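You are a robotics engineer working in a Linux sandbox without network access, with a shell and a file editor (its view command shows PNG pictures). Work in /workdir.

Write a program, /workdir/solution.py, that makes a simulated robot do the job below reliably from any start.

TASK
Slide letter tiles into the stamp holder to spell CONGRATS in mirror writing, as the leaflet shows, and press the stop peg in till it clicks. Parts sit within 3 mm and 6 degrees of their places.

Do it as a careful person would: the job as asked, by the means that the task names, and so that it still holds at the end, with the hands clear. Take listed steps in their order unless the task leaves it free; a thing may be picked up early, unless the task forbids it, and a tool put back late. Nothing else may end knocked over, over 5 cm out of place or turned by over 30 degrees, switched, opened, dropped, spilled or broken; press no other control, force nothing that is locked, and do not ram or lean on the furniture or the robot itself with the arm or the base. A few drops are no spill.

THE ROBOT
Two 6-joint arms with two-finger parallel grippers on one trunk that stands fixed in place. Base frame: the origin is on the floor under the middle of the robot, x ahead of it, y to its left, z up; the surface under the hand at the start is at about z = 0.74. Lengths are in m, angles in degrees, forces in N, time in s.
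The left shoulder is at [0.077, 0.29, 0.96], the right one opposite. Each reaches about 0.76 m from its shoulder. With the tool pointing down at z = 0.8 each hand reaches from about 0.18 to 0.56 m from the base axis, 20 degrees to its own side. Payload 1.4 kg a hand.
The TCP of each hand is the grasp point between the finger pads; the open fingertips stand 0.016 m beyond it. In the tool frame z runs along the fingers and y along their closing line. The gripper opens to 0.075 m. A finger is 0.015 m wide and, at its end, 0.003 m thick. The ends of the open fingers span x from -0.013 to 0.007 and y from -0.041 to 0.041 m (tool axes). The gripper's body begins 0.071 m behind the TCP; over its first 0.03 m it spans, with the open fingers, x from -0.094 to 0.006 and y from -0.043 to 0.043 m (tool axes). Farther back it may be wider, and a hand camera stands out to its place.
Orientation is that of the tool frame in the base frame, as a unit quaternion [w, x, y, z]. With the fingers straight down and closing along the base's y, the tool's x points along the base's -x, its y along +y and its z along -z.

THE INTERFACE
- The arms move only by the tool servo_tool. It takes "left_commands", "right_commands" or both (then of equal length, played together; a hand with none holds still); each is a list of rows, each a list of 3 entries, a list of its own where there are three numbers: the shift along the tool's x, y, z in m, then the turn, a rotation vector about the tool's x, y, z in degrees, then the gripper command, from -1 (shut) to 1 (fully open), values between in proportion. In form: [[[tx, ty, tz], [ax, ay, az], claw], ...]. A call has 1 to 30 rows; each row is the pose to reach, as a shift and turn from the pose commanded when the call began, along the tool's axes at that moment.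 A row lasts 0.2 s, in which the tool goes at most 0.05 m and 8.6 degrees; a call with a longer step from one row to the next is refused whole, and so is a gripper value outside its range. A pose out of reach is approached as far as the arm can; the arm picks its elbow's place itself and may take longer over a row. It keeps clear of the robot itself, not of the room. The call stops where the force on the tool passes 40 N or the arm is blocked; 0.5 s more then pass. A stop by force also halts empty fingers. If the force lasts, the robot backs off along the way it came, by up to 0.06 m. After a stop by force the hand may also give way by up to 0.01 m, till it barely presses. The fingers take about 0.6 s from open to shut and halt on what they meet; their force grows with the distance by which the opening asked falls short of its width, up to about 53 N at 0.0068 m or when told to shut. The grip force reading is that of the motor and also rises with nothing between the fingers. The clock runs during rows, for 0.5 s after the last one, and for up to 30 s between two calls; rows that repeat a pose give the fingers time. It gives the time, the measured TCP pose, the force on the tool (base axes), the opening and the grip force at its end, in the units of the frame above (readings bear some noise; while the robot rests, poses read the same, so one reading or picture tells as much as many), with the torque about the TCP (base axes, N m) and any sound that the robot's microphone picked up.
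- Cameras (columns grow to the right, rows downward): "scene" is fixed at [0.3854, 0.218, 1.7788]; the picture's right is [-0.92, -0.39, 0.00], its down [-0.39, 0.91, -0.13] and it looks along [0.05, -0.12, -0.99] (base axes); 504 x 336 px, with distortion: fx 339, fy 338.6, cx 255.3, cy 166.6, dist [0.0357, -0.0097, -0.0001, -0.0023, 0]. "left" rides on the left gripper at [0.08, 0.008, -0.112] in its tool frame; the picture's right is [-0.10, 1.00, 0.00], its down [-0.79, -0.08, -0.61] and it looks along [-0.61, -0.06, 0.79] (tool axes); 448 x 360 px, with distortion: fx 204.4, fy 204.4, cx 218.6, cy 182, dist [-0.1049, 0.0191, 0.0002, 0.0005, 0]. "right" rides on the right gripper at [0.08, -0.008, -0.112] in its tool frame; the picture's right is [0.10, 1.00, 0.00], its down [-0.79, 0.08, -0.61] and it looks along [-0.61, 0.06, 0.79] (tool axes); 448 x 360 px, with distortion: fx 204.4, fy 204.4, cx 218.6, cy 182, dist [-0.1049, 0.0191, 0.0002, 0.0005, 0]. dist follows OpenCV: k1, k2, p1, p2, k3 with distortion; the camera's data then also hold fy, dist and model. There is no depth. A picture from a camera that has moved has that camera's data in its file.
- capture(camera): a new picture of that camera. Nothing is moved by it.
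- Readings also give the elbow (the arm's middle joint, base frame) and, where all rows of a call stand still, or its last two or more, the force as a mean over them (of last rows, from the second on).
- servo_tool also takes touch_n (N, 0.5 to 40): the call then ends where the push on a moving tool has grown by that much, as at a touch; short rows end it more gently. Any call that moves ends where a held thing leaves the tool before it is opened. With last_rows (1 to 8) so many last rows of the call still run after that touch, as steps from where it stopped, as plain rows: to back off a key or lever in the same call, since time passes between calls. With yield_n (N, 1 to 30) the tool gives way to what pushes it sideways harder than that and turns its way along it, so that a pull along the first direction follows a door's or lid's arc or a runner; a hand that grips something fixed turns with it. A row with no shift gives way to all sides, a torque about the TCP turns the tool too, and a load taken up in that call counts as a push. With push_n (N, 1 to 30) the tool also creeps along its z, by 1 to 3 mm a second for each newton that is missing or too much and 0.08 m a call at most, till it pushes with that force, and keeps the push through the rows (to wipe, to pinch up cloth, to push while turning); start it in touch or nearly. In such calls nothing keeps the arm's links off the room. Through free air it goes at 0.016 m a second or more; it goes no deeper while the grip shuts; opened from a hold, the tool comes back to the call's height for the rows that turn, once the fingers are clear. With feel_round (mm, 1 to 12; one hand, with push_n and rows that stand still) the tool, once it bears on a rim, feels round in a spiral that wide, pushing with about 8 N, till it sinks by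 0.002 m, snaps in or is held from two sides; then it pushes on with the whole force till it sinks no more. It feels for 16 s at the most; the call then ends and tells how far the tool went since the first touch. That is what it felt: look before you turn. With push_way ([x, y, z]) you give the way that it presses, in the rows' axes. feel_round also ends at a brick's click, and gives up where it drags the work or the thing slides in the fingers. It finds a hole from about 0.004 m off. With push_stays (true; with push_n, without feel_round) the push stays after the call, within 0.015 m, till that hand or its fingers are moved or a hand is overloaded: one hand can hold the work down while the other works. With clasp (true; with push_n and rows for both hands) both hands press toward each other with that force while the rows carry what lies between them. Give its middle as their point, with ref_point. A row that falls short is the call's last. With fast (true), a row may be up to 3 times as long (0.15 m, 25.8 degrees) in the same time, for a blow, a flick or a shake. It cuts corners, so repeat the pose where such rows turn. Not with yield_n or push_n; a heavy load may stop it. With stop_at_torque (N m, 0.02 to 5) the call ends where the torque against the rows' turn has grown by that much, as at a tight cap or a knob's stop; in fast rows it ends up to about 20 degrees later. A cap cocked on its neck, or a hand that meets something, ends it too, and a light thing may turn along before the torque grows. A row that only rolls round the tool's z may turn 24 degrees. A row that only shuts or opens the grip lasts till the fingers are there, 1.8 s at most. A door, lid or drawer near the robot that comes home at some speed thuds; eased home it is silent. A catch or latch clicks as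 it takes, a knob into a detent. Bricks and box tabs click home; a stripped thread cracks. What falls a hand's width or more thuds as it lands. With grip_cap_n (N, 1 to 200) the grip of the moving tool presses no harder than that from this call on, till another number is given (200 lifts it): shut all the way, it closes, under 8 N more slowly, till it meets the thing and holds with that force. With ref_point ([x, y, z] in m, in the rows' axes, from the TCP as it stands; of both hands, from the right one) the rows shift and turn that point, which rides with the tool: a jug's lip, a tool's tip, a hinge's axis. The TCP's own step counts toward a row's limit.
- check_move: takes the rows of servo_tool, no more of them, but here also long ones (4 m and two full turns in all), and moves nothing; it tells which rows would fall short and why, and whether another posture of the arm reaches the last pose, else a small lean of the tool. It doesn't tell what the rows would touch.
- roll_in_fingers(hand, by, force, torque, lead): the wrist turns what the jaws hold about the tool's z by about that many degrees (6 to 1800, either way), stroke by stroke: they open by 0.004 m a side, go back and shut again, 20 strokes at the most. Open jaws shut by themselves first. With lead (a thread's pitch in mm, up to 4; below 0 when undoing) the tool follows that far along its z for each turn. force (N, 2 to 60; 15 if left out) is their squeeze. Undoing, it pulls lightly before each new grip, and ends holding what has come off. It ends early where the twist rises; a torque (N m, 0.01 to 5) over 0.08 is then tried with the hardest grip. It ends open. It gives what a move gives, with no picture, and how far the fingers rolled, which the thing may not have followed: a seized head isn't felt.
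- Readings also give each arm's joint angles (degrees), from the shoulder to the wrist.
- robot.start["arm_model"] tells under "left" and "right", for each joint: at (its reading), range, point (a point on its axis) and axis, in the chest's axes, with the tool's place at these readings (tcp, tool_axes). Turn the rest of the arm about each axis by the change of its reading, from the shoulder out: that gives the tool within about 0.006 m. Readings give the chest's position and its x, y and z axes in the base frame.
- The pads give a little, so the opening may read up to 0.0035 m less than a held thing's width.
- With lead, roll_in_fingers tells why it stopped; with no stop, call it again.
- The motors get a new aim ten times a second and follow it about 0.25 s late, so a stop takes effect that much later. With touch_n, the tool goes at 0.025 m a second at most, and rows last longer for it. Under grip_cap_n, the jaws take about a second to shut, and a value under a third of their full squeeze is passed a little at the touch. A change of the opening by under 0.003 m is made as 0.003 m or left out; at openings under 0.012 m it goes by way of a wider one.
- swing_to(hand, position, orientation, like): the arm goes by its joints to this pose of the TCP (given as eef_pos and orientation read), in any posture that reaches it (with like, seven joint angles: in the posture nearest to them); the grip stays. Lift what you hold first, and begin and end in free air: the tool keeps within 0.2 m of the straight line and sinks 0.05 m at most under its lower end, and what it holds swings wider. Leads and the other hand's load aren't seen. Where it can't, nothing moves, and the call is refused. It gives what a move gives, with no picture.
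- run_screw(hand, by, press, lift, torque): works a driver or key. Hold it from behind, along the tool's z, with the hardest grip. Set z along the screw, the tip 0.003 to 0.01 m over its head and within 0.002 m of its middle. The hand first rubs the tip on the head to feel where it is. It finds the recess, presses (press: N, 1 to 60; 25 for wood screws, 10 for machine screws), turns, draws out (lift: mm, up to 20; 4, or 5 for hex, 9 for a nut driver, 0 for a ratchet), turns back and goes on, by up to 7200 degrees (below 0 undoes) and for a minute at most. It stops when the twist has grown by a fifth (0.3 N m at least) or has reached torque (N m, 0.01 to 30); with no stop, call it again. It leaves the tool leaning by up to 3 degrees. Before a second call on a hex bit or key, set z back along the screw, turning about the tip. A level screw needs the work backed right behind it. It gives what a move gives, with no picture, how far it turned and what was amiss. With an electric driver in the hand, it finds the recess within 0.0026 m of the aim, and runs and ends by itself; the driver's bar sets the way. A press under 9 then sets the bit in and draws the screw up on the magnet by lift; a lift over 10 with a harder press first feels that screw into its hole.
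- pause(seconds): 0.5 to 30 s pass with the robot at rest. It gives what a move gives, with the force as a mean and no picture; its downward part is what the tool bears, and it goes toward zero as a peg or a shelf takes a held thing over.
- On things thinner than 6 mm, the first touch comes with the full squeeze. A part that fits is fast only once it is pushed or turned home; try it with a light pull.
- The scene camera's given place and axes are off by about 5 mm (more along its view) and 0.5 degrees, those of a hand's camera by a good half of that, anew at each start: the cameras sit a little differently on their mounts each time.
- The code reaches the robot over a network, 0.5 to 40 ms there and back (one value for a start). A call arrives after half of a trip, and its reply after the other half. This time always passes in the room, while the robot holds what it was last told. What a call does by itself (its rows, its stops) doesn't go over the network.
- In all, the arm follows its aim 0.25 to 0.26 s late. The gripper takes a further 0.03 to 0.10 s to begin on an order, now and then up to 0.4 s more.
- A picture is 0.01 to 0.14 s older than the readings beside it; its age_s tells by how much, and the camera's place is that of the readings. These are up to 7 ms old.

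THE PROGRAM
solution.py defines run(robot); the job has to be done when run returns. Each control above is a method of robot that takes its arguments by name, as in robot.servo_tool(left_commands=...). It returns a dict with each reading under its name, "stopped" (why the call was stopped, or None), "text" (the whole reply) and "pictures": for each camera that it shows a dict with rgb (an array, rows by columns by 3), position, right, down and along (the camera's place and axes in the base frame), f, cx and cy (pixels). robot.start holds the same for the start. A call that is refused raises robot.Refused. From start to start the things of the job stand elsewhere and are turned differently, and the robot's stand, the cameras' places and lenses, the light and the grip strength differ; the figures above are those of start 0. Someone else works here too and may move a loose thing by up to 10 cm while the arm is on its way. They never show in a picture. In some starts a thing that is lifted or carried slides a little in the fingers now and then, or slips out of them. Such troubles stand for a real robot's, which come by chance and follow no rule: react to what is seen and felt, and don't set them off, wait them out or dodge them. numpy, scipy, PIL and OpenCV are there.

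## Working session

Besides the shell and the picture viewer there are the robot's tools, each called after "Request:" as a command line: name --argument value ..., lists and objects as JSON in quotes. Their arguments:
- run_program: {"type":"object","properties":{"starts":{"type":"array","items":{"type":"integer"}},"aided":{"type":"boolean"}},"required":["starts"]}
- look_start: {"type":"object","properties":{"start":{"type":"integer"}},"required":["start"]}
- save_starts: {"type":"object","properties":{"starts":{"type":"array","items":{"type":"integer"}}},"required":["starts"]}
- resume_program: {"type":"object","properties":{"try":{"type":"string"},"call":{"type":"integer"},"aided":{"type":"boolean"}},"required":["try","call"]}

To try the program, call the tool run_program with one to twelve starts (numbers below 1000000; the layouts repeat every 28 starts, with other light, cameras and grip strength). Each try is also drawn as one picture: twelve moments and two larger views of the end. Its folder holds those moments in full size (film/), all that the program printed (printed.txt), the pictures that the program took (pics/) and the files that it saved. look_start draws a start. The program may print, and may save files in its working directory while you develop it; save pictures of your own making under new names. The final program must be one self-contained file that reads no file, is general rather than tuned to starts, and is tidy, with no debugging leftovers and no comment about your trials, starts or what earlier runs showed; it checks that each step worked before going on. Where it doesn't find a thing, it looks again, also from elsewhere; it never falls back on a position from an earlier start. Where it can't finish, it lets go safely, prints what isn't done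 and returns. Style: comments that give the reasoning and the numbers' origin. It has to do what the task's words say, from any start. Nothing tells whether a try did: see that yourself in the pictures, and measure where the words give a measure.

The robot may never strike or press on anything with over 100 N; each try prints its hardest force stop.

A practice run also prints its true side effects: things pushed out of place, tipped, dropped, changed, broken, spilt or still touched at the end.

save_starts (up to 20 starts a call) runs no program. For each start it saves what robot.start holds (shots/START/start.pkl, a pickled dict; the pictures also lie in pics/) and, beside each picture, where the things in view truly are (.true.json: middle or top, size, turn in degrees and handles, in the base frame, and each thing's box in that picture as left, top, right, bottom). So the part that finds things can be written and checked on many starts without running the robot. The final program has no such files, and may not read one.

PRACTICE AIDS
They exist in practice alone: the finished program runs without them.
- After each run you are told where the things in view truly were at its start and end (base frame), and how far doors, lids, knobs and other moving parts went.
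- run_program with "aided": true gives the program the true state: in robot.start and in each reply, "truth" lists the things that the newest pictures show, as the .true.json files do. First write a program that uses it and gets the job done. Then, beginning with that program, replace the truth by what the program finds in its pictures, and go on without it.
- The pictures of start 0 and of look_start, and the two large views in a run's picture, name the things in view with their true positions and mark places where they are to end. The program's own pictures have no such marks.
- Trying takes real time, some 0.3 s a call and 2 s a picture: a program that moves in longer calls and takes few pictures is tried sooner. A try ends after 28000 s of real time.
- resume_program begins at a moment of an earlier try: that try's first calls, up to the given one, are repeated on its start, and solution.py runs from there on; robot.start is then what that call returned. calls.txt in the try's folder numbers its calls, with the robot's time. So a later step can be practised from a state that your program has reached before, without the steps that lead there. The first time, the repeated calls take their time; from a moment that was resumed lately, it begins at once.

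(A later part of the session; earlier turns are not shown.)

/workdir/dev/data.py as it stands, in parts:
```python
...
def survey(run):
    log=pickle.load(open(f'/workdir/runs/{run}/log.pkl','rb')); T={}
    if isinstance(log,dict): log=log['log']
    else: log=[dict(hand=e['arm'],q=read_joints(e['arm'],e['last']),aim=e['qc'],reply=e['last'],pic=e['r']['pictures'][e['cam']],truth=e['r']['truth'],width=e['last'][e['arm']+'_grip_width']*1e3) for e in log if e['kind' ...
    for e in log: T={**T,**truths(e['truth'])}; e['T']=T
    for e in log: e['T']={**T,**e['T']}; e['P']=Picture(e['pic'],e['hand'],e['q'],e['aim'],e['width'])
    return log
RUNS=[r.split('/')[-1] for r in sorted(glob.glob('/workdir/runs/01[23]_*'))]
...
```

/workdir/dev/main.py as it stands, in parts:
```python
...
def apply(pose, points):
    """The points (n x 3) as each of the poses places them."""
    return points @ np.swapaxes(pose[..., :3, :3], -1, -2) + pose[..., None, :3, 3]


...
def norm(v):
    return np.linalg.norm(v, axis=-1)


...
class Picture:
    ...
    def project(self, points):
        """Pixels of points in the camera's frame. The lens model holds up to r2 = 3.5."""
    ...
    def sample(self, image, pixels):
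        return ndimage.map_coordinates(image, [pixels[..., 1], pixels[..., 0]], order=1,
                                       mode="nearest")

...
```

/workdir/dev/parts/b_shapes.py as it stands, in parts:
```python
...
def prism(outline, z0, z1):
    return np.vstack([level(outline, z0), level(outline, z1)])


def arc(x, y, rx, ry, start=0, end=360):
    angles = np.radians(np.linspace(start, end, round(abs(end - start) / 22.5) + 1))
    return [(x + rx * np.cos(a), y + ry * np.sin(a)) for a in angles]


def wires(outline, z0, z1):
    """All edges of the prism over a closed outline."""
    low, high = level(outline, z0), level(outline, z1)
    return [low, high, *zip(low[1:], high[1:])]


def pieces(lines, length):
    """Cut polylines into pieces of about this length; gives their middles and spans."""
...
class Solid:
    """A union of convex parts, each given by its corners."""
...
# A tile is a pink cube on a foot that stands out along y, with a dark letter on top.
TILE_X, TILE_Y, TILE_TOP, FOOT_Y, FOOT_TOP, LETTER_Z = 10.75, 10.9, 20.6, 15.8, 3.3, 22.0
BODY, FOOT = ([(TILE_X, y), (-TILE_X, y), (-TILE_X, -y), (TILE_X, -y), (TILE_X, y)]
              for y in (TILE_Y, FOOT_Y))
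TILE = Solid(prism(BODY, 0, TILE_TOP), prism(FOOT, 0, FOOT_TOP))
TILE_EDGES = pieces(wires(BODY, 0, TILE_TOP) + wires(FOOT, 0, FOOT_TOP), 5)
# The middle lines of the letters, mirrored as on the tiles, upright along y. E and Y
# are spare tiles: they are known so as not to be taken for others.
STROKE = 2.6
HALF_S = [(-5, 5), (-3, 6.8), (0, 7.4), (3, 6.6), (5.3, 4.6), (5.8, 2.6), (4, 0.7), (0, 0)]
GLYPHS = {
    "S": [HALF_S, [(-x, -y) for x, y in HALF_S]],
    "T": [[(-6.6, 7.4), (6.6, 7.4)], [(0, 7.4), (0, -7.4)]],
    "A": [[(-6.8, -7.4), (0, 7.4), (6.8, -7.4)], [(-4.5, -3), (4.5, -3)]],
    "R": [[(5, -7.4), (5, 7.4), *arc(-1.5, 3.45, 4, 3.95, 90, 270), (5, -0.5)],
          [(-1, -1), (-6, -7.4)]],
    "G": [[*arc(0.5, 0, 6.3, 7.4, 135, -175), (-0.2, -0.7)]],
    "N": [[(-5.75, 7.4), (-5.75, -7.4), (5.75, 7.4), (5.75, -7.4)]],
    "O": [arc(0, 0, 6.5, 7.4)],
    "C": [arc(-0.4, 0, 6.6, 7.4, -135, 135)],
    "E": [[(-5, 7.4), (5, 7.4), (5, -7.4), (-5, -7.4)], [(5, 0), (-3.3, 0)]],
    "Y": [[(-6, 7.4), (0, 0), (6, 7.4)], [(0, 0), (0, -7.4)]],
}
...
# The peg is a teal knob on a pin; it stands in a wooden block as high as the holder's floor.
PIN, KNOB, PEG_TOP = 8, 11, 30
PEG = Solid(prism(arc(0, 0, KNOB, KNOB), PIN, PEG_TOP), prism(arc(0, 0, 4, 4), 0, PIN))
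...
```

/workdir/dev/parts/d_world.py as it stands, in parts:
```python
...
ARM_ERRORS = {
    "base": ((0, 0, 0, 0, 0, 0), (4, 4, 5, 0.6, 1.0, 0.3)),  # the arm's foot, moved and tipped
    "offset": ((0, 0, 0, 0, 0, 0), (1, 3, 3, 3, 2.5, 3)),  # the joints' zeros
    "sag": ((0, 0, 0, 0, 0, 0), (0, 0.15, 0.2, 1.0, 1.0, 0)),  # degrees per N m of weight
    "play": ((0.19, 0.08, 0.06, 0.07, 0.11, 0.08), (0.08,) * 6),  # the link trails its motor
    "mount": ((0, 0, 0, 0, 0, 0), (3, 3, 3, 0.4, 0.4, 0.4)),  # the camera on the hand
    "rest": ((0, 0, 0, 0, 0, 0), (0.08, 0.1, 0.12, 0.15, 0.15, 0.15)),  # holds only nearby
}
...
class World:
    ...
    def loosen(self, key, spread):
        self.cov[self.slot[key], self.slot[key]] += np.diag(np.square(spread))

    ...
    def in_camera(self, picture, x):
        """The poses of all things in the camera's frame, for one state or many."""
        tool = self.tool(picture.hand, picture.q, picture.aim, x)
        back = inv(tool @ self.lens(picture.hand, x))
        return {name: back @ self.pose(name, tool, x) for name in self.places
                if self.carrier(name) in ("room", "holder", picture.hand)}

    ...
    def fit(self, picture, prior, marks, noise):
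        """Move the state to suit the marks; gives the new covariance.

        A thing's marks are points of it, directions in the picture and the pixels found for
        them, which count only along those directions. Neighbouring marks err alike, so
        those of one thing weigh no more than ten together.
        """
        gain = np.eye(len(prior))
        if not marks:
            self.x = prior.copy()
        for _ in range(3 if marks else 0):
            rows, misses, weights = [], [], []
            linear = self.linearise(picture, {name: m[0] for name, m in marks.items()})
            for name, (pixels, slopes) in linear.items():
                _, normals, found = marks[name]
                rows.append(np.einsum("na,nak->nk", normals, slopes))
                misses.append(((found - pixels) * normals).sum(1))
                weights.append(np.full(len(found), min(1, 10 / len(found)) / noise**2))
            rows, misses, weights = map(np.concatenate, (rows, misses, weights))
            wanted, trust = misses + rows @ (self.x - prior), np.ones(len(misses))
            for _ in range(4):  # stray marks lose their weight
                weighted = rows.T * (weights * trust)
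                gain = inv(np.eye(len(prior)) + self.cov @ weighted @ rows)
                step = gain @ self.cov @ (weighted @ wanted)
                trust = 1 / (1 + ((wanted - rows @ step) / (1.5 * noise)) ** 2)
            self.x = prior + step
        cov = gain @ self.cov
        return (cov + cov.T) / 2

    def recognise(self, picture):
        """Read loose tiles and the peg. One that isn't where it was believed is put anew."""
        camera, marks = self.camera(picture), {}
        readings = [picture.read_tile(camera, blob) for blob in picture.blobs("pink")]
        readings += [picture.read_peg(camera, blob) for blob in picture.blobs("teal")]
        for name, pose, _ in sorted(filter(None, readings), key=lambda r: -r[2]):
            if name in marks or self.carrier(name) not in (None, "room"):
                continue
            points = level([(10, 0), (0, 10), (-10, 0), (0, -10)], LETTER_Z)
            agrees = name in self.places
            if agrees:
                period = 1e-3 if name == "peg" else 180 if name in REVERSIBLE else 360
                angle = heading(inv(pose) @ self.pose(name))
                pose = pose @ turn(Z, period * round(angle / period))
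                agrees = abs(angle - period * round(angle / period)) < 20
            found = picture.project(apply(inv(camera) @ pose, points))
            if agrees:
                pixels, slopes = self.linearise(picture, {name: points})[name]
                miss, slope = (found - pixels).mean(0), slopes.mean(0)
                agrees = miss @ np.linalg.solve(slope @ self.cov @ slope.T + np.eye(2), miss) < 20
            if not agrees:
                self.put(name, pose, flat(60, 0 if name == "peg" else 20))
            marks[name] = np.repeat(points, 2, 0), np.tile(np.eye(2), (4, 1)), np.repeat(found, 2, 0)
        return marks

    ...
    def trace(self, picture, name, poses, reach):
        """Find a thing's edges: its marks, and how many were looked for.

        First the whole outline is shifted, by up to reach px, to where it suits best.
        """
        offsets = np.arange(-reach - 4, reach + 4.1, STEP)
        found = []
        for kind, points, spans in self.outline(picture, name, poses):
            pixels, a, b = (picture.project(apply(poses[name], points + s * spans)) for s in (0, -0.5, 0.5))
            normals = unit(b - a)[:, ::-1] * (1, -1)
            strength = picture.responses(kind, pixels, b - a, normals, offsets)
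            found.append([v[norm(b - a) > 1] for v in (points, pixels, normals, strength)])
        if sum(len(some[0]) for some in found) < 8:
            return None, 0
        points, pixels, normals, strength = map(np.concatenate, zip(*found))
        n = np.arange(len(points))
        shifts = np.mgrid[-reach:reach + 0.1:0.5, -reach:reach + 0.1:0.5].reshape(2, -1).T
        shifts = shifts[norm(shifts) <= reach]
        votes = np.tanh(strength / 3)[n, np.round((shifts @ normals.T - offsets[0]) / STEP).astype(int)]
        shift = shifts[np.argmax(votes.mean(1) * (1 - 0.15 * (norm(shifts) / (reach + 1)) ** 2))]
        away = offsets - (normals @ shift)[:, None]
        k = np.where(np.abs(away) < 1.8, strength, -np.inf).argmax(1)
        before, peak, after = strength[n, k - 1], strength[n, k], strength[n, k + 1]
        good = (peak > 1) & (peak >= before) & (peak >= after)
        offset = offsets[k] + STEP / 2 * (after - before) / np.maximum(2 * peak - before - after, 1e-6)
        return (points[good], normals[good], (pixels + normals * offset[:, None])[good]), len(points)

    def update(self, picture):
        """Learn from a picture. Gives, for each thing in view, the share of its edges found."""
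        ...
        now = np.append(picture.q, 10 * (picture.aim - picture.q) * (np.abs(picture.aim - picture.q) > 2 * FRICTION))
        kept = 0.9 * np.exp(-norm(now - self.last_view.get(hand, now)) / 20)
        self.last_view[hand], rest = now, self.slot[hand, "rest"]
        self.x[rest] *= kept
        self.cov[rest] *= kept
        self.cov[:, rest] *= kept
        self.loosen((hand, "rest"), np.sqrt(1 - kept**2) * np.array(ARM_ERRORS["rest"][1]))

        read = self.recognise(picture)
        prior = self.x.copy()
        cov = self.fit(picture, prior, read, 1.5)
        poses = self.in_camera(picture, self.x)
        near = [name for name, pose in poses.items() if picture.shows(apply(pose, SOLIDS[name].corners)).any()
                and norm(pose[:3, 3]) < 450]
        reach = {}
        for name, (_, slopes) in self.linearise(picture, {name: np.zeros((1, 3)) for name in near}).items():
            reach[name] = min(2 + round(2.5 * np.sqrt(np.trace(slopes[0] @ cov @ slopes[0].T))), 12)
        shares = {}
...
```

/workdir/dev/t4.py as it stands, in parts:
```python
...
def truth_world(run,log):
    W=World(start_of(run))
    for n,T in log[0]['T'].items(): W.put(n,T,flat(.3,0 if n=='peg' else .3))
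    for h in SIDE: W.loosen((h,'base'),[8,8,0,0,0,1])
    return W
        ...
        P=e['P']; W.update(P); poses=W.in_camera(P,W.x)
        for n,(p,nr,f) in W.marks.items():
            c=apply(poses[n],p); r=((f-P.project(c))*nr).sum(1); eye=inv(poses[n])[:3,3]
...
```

```bash
cd /workdir/dev; python - <<'EOF'
s=open('parts/b_shapes.py').read()
s=s.replace('''TILE_X, TILE_Y, TILE_TOP, FOOT_Y, FOOT_TOP, LETTER_Z = 10.75, 10.9, 20.6, 15.8, 3.3, 22.0
BODY, FOOT = ([(TILE_X, y), (-TILE_X, y), (-TILE_X, -y), (TILE_X, -y), (TILE_X, y)]
              for y in (TILE_Y, FOOT_Y))
TILE = Solid(prism(BODY, 0, TILE_TOP), prism(FOOT, 0, FOOT_TOP))
TILE_EDGES = pieces(wires(BODY, 0, TILE_TOP) + wires(FOOT, 0, FOOT_TOP), 5)
''','''HALF, TILE_TOP, FOOT_Y, FOOT_TOP, LETTER_Z = 11, 20.4, 16, 3.4, 21.75
BODY, FOOT = bevelled(HALF, HALF), bevelled(HALF, FOOT_Y)
TILE = Solid(prism(BODY, 0.3, TILE_TOP), prism(FOOT, 0.3, FOOT_TOP))
TILE_EDGES = pieces(wires(BODY, 0.3, TILE_TOP) + wires(FOOT, 0.3, FOOT_TOP), 5)
''')
s=s.replace('''def wires(''','''def bevelled(x, y):
    """A rectangle's closed outline, with 1 mm off its corners."""
    side = [(x, 1 - y), (x, y - 1), (x - 1, y), (1 - x, y)]
    return side + [(-a, -b) for a, b in side] + side[:1]


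def wires(''')
s=s.replace("HALF_S = [(-5, 5), (-3, 6.8), (0, 7.4), (3, 6.6), (5.3, 4.6), (5.8, 2.6), (4, 0.7), (0, 0)]","HALF_S = [(-5.4, 5.3), (-3, 7.1), (0, 7.6), (3.2, 7.1), (5.8, 5), (6.2, 2.6), (4.2, 0.5), (0, 0)]")
s=s.replace('''[[(-6.8, -7.4), (0, 7.4), (6.8, -7.4)], [(-4.5, -3), (4.5, -3)]]''','''[[(-7, -7.4), (-0.4, 7.4), (0.4, 7.4), (7, -7.4)], [(-5, -3.3), (5, -3.3)]]''')
s=s.replace('''[[(5, -7.4), (5, 7.4), *arc(-1.5, 3.45, 4, 3.95, 90, 270), (5, -0.5)],''','''[[(5.3, -7.4), (5.3, 7.5), *arc(-1.5, 3.6, 4.2, 3.9, 90, 270), (5.3, -0.3)],''')
s=s.replace("[[*arc(0.5, 0, 6.3, 7.4, 135, -175), (-0.2, -0.7)]]","[[*arc(0.3, 0, 6.7, 7.5, 135, -178), (-0.2, -0.3)]]")
s=s.replace("[[(-5.75, 7.4), (-5.75, -7.4), (5.75, 7.4), (5.75, -7.4)]]","[[(-6, 7.4), (-6, -7.4)], [(-5.3, -7.4), (5.3, 7.4)], [(6, 7.4), (6, -7.4)]]")
s=s.replace("[arc(0, 0, 6.5, 7.4)]","[arc(0, 0, 6.7, 7.5)]").replace("arc(-0.4, 0, 6.6, 7.4, -135, 135)","arc(-0.3, 0, 6.7, 7.5, -135, 135)")
s=s.replace("[[(-5, 7.4), (5, 7.4), (5, -7.4), (-5, -7.4)], [(5, 0), (-3.3, 0)]]","[[(-5, 7.5), (5.3, 7.5), (5.3, -7.5), (-5, -7.5)], [(5.3, 0), (-3.3, 0)]]")
s=s.replace("[[(-6, 7.4), (0, 0), (6, 7.4)], [(0, 0), (0, -7.4)]]","[[(-6.3, 7.4), (0, -0.5), (6.3, 7.4)], [(0, -0.5), (0, -7.4)]]")
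s=s.replace("PIN, KNOB, PEG_TOP = 8, 11, 30","PIN, KNOB, PEG_TOP = 8, 11, 29")
open('parts/b_shapes.py','w').write(s)
s=open('parts/d_world.py').read()
s=s.replace('''"base": ((0, 0, 0, 0, 0, 0), (4, 4, 5, 0.6, 1.0, 0.3)),''','''"base": ((0, 0, 0, 0, -0.6, 0), (10, 3, 3, 0.3, 0.4, 0.3)),''')
s=s.replace('''"sag": ((0, 0, 0, 0, 0, 0), (0, 0.15, 0.2, 1.0, 1.0, 0)),''','''"sag": ((0, 0.045, 0.04, 0.5, 0.8, 0), (0, 0.04, 0.08, 0.3, 0.4, 0)),''')
s=s.replace('''    "rest": (''','''    "swell": ((0, -0.4, 0, 0, 0, 0), (0.1, 0.3, 0, 0, 0, 0)),  # px by which pink and teal spread
    "rest": (''')
s=s.replace('''        A thing's marks are points of it, directions in the picture and the pixels found for
        them, which count only along those directions. Neighbouring marks err alike, so
        those of one thing weigh no more than ten together.''','''        A thing's marks are points of it, directions in the picture, the pixels found for
        them, which count only along those directions, and which swell each is subject to.
        Neighbouring marks err alike, so those of one thing weigh no more than ten together.''')
s=s.replace('''        gain = np.eye(len(prior))
''','''        gain, swell = np.eye(len(prior)), self.slot[picture.hand, "swell"]
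''')
s=s.replace('''                _, normals, found = marks[name]
                rows.append(np.einsum("na,nak->nk", normals, slopes))
                misses.append(((found - pixels) * normals).sum(1))
''','''                _, normals, found, swells = marks[name]
                rows.append(np.einsum("na,nak->nk", normals, slopes))
                rows[-1][:, swell] = swells
                misses.append(((found - pixels) * normals).sum(1) - swells @ self.x[swell])
''')
s=s.replace('''            marks[name] = np.repeat(points, 2, 0), np.tile(np.eye(2), (4, 1)), np.repeat(found, 2, 0)
''','''            marks[name] = (np.repeat(points, 2, 0), np.tile(np.eye(2), (4, 1)),
                           np.repeat(found, 2, 0), np.zeros((8, 6)))
''')
s=s.replace('''            found.append([v[norm(b - a) > 1] for v in (points, pixels, normals, strength)])''','''            swells = np.tile([kind == "pink", kind == "teal", 0, 0, 0, 0], (len(points), 1))
            found.append([v[norm(spans) * norm(b - a) > 3] for v in (points, pixels, normals, strength, swells)])''')
s=s.replace("points, pixels, normals, strength = map(np.concatenate, zip(*found))","points, pixels, normals, strength, swells = map(np.concatenate, zip(*found))")
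s=s.replace("return (points[good], normals[good], (pixels + normals * offset[:, None])[good]), len(points)","return [v[good] for v in (points, normals, pixels + normals * offset[:, None], swells)], len(points)")
s=s.replace('''        read = self.recognise(picture)
''','''        self.loosen((hand, "swell"), (0.02, 0.15, 0, 0, 0, 0))

        read = self.recognise(picture)
''')
open('parts/d_world.py','w').write(s)
EOF
sed -i 's/for n,(p,nr,f) in W.marks/for n,(p,nr,f,_) in W.marks/' t4.py; python t3.py
cat > t6.py <<'EOF'
from t4 import *
acc={}; g=(np.arange(200)-99.5)*.125; GX,GY=np.meshgrid(g,-g); PP=np.stack([GX,GY,GX*0+22.3],-1)
for run in RUNS+['007_start0','007_start5','007_start24','007_start27','006_start8']:
    log=survey(run); W=truth_world(run,log)
    for e in log[:16]: W.update(e['P'])
    for e in log:
        P=e['P']; sh=W.update(P); poses=W.in_camera(P,W.x)
        for l in W.marks:
            if l not in GLYPHS or len(W.marks[l][0])<30: continue
            o=inv(poses[l])[:3,3]; d=norm(o)
            if o[2]/d<.8 or d>290: continue
            im=P.sample(P.light,P.project(apply(poses[l],PP))); im/=np.percentile(im[20:180,20:180],85); acc.setdefault(l,[]).append((im,1/d**4))
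G={l:sum(a*w for a,w in v)/sum(w for a,w in v) for l,v in acc.items()}; print({l:len(v) for l,v in acc.items()}); ims=[]
for l in 'SSTARGNOCY':
    im=cv2.cvtColor(cv2.resize(np.clip(G[l]*220,0,255).astype(np.uint8),None,fx=1.5,fy=1.5),cv2.COLOR_GRAY2BGR)
    if len(ims)==1: im=im[::-1,::-1].copy()
    for line in GLYPHS[l]: cv2.polylines(im,[np.round((np.array(line)*[12,-12]+149.5)*16).astype(np.int32)],False,(0,255,0),1,cv2.LINE_AA,4)
    ims.append(im)
cv2.imwrite('m.png',np.vstack([np.hstack(ims[:5]),np.hstack(ims[5:])]))
EOF
python t6.py
```

```text
012_start1 2.5 TCAEGNSORpegY
    [-5.37 -2.27  0.04] T 0.7,-0 | C 0.7,1 | A 0.9,-0 | E 1.6,0 | G 1.5,1 | N 0.6,-0 | S 0.9,0 | O 1.6,-0 | R 1.1,0 | peg 1.7,0 | Y 2.1,0 missing {'holder'}
012_start4 2.0 CpegRNOTAYE
    [5.63 1.9  0.05] C 1.4,1 | peg 2.3,0 | R 1.1,-0 | N 1.7,-0 | O 2.4,1 | T 1.6,1 | A 1.7,-0 | Y 1.7,1 | E 2.3,0 missing {'holder', 'S', 'G'}
012_start7 2.5 RCGEASTONYpeg
    [ 5.67 -0.27 -0.17] R 1.6,-0 | C 0.5,-1 | G 1.6,1 | E 1.9,0 | A 1.2,-0 | S 1.4,0 | T 1.0,0 | O 1.4,1 | N 0.4,-0 | Y 1.8,0 | peg 1.0,0 missing {'holder'}
012_start8 2.0 TEAOCRSpegYN
    [-4.02 -1.16 -0.09] T 0.9,-1 | E 1.6,0 | A 0.4,-0 | O 2.1,1 | C 3.2,0 | R 1.1,1 | S 1.1,1 | peg 1.9,0 | Y 1.7,-1 | N 2.8,-0 missing {'holder', 'G'}
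013_start10 1.9 TGECSOAYpegN
    [-1.23  0.4  -0.81] T 1.2,0 | G 1.6,-0 | E 2.0,-0 | C 1.3,1 | S 1.4,-1 | O 1.6,0 | A 1.5,0 | Y 1.6,0 | peg 2.2,0 | N 1.7,-1 missing {'R', 'holder'}
013_start13 2.0 ACOEGTYpegSN
    [9.6  1.45 0.21] A 1.1,1 | C 1.8,1 | O 0.4,0 | E 1.6,1 | G 0.9,1 | T 1.1,0 | Y 2.5,-0 | peg 2.4,0 | S 2.1,1 | N 2.0,-2 missing {'R', 'holder'}
013_start16 1.9 CTRNAOYpegE
    [ 1.61 -1.97  0.17] C 1.2,1 | T 0.8,-0 | R 0.5,-0 | N 1.5,-0 | A 1.2,0 | O 1.1,0 | Y 0.9,0 | peg 1.0,0 | E 1.9,0 missing {'holder', 'S', 'G'}
013_start18 1.8 TEANRpegYG
    [-2.59 -2.27  0.52] T 0.7,-0 | E 1.7,0 | A 0.8,-0 | N 0.0,0 | R 1.0,0 | peg 0.7,0 | Y 0.6,0 | G 1.9,-0 missing {'holder', 'S', 'O', 'C'}
013_start20 1.9 ACpegTONYR
    [-10.44   1.04  -0.27] A 0.8,-0 | C 0.3,0 | peg 1.2,0 | T 0.6,0 | O 1.6,1 | N 0.6,-1 | Y 0.9,0 | R 0.9,-0 missing {'holder', 'S', 'G', 'E'}
013_start22 2.5 COTGNERSYpegA
    [-4.34  0.   -0.54] C 1.3,-0 | O 1.0,0 | T 1.2,0 | G 0.4,-0 | N 0.9,0 | E 0.8,0 | R 1.0,-1 | S 1.3,-0 | Y 1.2,-1 | peg 1.0,0 | A 0.9,0 missing {'holder'}
{'C': 65, 'A': 61, 'T': 71, 'O': 38, 'Y': 34, 'S': 9, 'E': 8, 'N': 32, 'G': 61, 'R': 16}
```

View /workdir/dev/m.png

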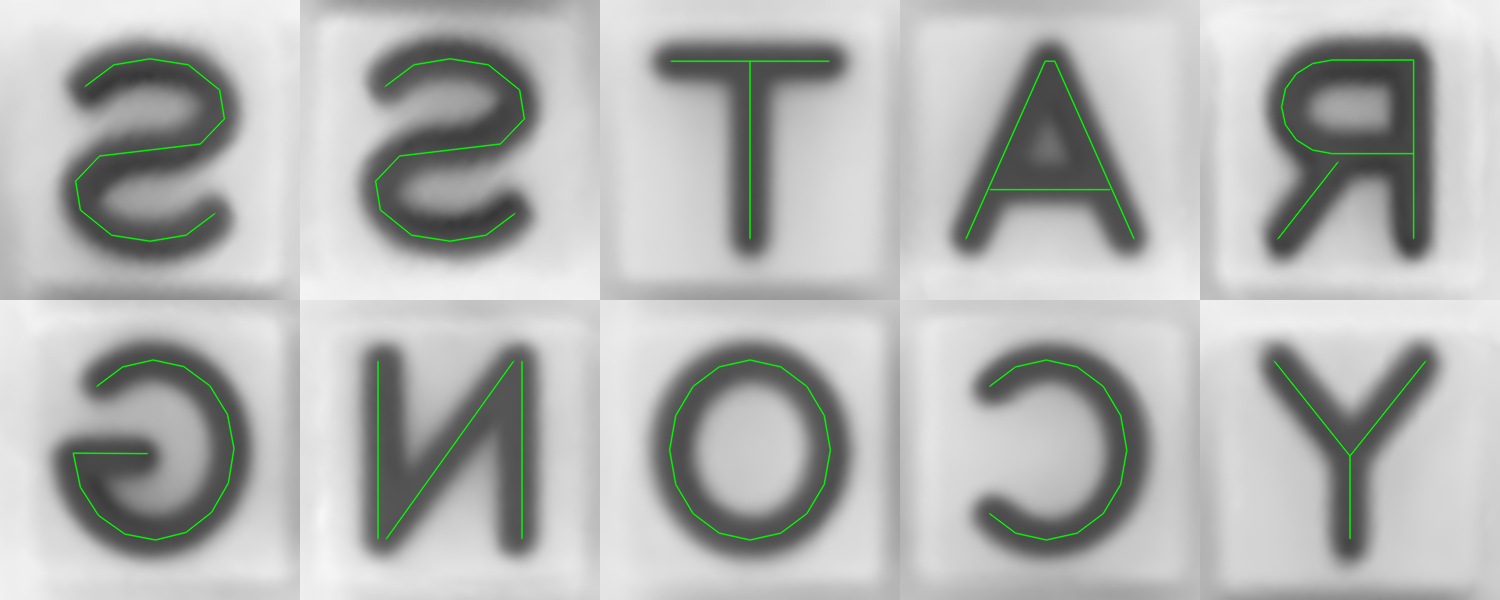

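```bash
cd /workdir; ls; ls dev dev/parts runs; wc -l dev/parts/*.py; cat dev/parts/a_geom.py
```

```text
dev
pics
runs
shots
solution.py
start0
dev:
__pycache__
build.py
cal1.py
cal2.py
cal3.py
cal4.py
crop.py
data.py
fit_006_start8.pkl
fit_007_start0.pkl
fit_007_start24.pkl
fit_007_start27.pkl
fit_007_start5.pkl
fit_009_start8.pkl
glyph.pkl
glyph.py
grip.py
hold1.py
kdata.pkl
kin.py
lay.py
lay2.py
m.png
main.py
mont.py
ov.py
ov0.png
ov16.png
parts
res.pkl
st1.py
st2.py
st3.py
sv.py
t1.py
t2.py
t3.py
t4.py
t5.py
t6.py
vis.py

dev/parts:
__pycache__
a_geom.py
b_shapes.py
c_picture.py
d_world.py

runs:
002_start1
004_start8
005_start8
006_start8
007_start0
007_start24
007_start27
007_start5
008_start8
009_start8
010_start8
011_start8
012_start1
012_start4
012_start7
012_start8
013_start10
013_start13
013_start16
013_start18
013_start20
013_start22
  155 dev/parts/a_geom.py
  137 dev/parts/b_shapes.py
  147 dev/parts/c_picture.py
  277 dev/parts/d_world.py
  716 total
"""Set CONGRATS in mirror writing in the stamp holder and lock it with the stop peg.

The arms are soft and read their pose wrongly by degrees, while a tile fits the holder
with under 2 mm to spare. So one Kalman filter (World) learns the arms' errors and the
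things' places together from the hand cameras, and every step is aimed, and afterwards
checked, by a picture.

Lengths are in mm and angles in degrees. The room frame is the base frame, but with
z counted from the table top.
"""
import itertools

import cv2
import numpy as np
from scipy import ndimage
from scipy.spatial import ConvexHull
from scipy.spatial.transform import Rotation

# ---------------------------------------------------------------------------- poses

X, Y, Z = np.eye(3)
TABLE = 740 * Z


def frame(position=(0, 0, 0), rotation=(0, 0, 0)):
    """4 x 4 poses from positions and rotation vectors; leading axes broadcast."""
    p, r = np.broadcast_arrays(np.asarray(position, float), np.asarray(rotation, float))
    pose = np.zeros(p.shape[:-1] + (4, 4))
    turned = Rotation.from_rotvec(np.radians(r.reshape(-1, 3))).as_matrix()
    pose[..., :3, :3] = turned.reshape(p.shape + (3,))
    pose[..., :3, 3] = p
    pose[..., 3, 3] = 1
    return pose


def turn(axis, angle):
    return frame(rotation=np.multiply.outer(angle, axis))


def twist(pose):
    """The position and rotation vector of poses, as six numbers."""
    r = Rotation.from_matrix(pose[..., :3, :3].reshape(-1, 3, 3)).as_rotvec(degrees=True)
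    return np.concatenate([pose[..., :3, 3], r.reshape(pose.shape[:-2] + (3,))], -1)


def apply(pose, points):
    """The points (n x 3) as each of the poses places them."""
    return points @ np.swapaxes(pose[..., :3, :3], -1, -2) + pose[..., None, :3, 3]


def heading(pose):
    return np.degrees(np.arctan2(pose[..., 1, 0], pose[..., 0, 0]))


def norm(v):
    return np.linalg.norm(v, axis=-1)


def unit(v):
    return v / np.maximum(norm(v), 1e-9)[..., None]


inv = np.linalg.inv


def hanging(position, yaw, tilt=0, lean=0):
    """Tool poses with the fingers down and the camera looking towards yaw.

    tilt swings the fingertips towards yaw, about their closing line; lean sideways.
    """
    return frame(position) @ turn(Z, yaw) @ turn(-Y, tilt) @ turn(X, lean) @ turn(Y, 180)


# ----------------------------------------------------------------------- kinematics

# The chain of robot.start["arm_model"], restated with all joints at zero: turntable,
# shoulder, elbow, wrist pitch, wrist yaw, roll. The limits leave room for friction.
SIDE = {"left": 1, "right": -1}
LINKS = np.array([(0, 0, 0), (20, 0, 0), (0, 0, 264), (-60, 0, 245), (0, 0, 74), (0, 0, 0)])
AXES = np.array([Z, Y, Y, Y, X, Z])
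TCP = np.array([44, 0, 166.3])
LOW = np.array([-100, -40, 21, -84, -60, -114])
HIGH = np.array([100, 112, 165, 84, 60, 114])
# Rough masses (kg) and mass centres of the links. Only their proportions count: what
# a given load does to a joint is learned on the way.
MASSES = np.array([0, 1.5, 1.0, 0.45, 0.4, 0.7])
CENTRES = np.array([(0, 0, 0), (0, 0, 132), (-30, 0, 122), (0, 0, 52), (0, 0, 0), (5, 0, 60)])


def shoulder(hand):
    return np.array([60, 300 * SIDE[hand], 220.0])


def chain(hand, q):
    """The frames of the six joints and of the tool."""
    frames = [frame(shoulder(hand))]
    for link, axis, angle in zip(LINKS, AXES, np.moveaxis(q, -1, 0)):
        frames.append(frames[-1] @ frame(link, np.multiply.outer(angle, axis)))
    return np.stack(frames[1:] + [frames[-1] @ frame(TCP)], -3)


def forward(hand, q):
    return chain(hand, q)[..., -1, :, :]


def backward(hand, pose):
    """Elbow-up joint angles. Out of reach the elbow comes out straight, beyond LOW."""
    wrist = pose[..., :3, 3] - pose[..., :3, :3] @ TCP - shoulder(hand)
    table = np.degrees(np.arctan2(wrist[..., 1], wrist[..., 0]))
    m = turn(-Z, table) @ pose
    pitch = np.arctan2(m[..., 0, 2], m[..., 2, 2]) % (2 * np.pi)
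    out = norm(wrist[..., :2]) - LINKS[1, 0] - LINKS[4, 2] * np.sin(pitch)
    up = wrist[..., 2] - LINKS[4, 2] * np.cos(pitch)
    upper, fore = norm(LINKS[2:4])
    bend = np.arccos(np.clip((out**2 + up**2 - upper**2 - fore**2) / (2 * upper * fore), -1, 1))
    lift = np.arctan2(out, up) - np.arctan2(fore * np.sin(bend), upper + fore * np.cos(bend))
    elbow = bend + np.arctan2(-LINKS[3, 0], LINKS[3, 2])
    yaw, roll = -np.arcsin(np.clip(m[..., 1, 2], -1, 1)), np.arctan2(m[..., 1, 0], m[..., 1, 1])
    return np.stack([table, *np.degrees([lift, elbow, pitch - lift - elbow, yaw, roll])], -1)


def slack(q):
    """How far the joint nearest to its limit is from it."""
    return np.minimum(q - LOW, HIGH - q).min(-1)


def load(q):
    """The torque (N m) that the arm's weight puts on each joint."""
    frames = chain("left", q)[..., :6, :3, :]
    centres = np.einsum("...jab,jb->...ja", frames[..., :3], CENTRES) + frames[..., 3]
    moment = np.flip(np.cumsum(np.flip(MASSES[:, None] * centres, -2), -2), -2)
    moment -= np.cumsum(MASSES[::-1])[::-1, None] * frames[..., 3]
    return np.einsum("...ja,...jab,jb->...j", np.cross(moment, -9.81e-3 * Z), frames[..., :3], AXES)


def jacobian(hand, q, point):
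    """How a frame fixed to the tool moves, in its own axes, per degree of each joint."""
    poses = forward(hand, q + np.vstack([np.zeros(6), 0.01 * np.eye(6)])) @ point
    return twist(inv(poses[0]) @ poses[1:]).T / 0.01


def room(position):
    return 1000 * np.array(position) - TABLE


def read_joints(hand, reply):
    """The joint angles read to 0.1 degrees only, so the finer TCP reading is blended in."""
    j, s = reply[hand + "_joint angles"], -SIDE[hand]
    q = np.array([s * j[0], j[1], j[3], j[4], s * (j[5] - 90), s * j[6]])
    tool = forward(hand, q)
    moves = tool[:3, :3] @ jacobian(hand, q, np.eye(4))[:3]
    miss = room(reply[hand + "_eef_pos"]) - tool[:3, 3]
    return q + moves.T @ np.linalg.solve(moves @ moves.T + 3 * np.eye(3), miss)
```

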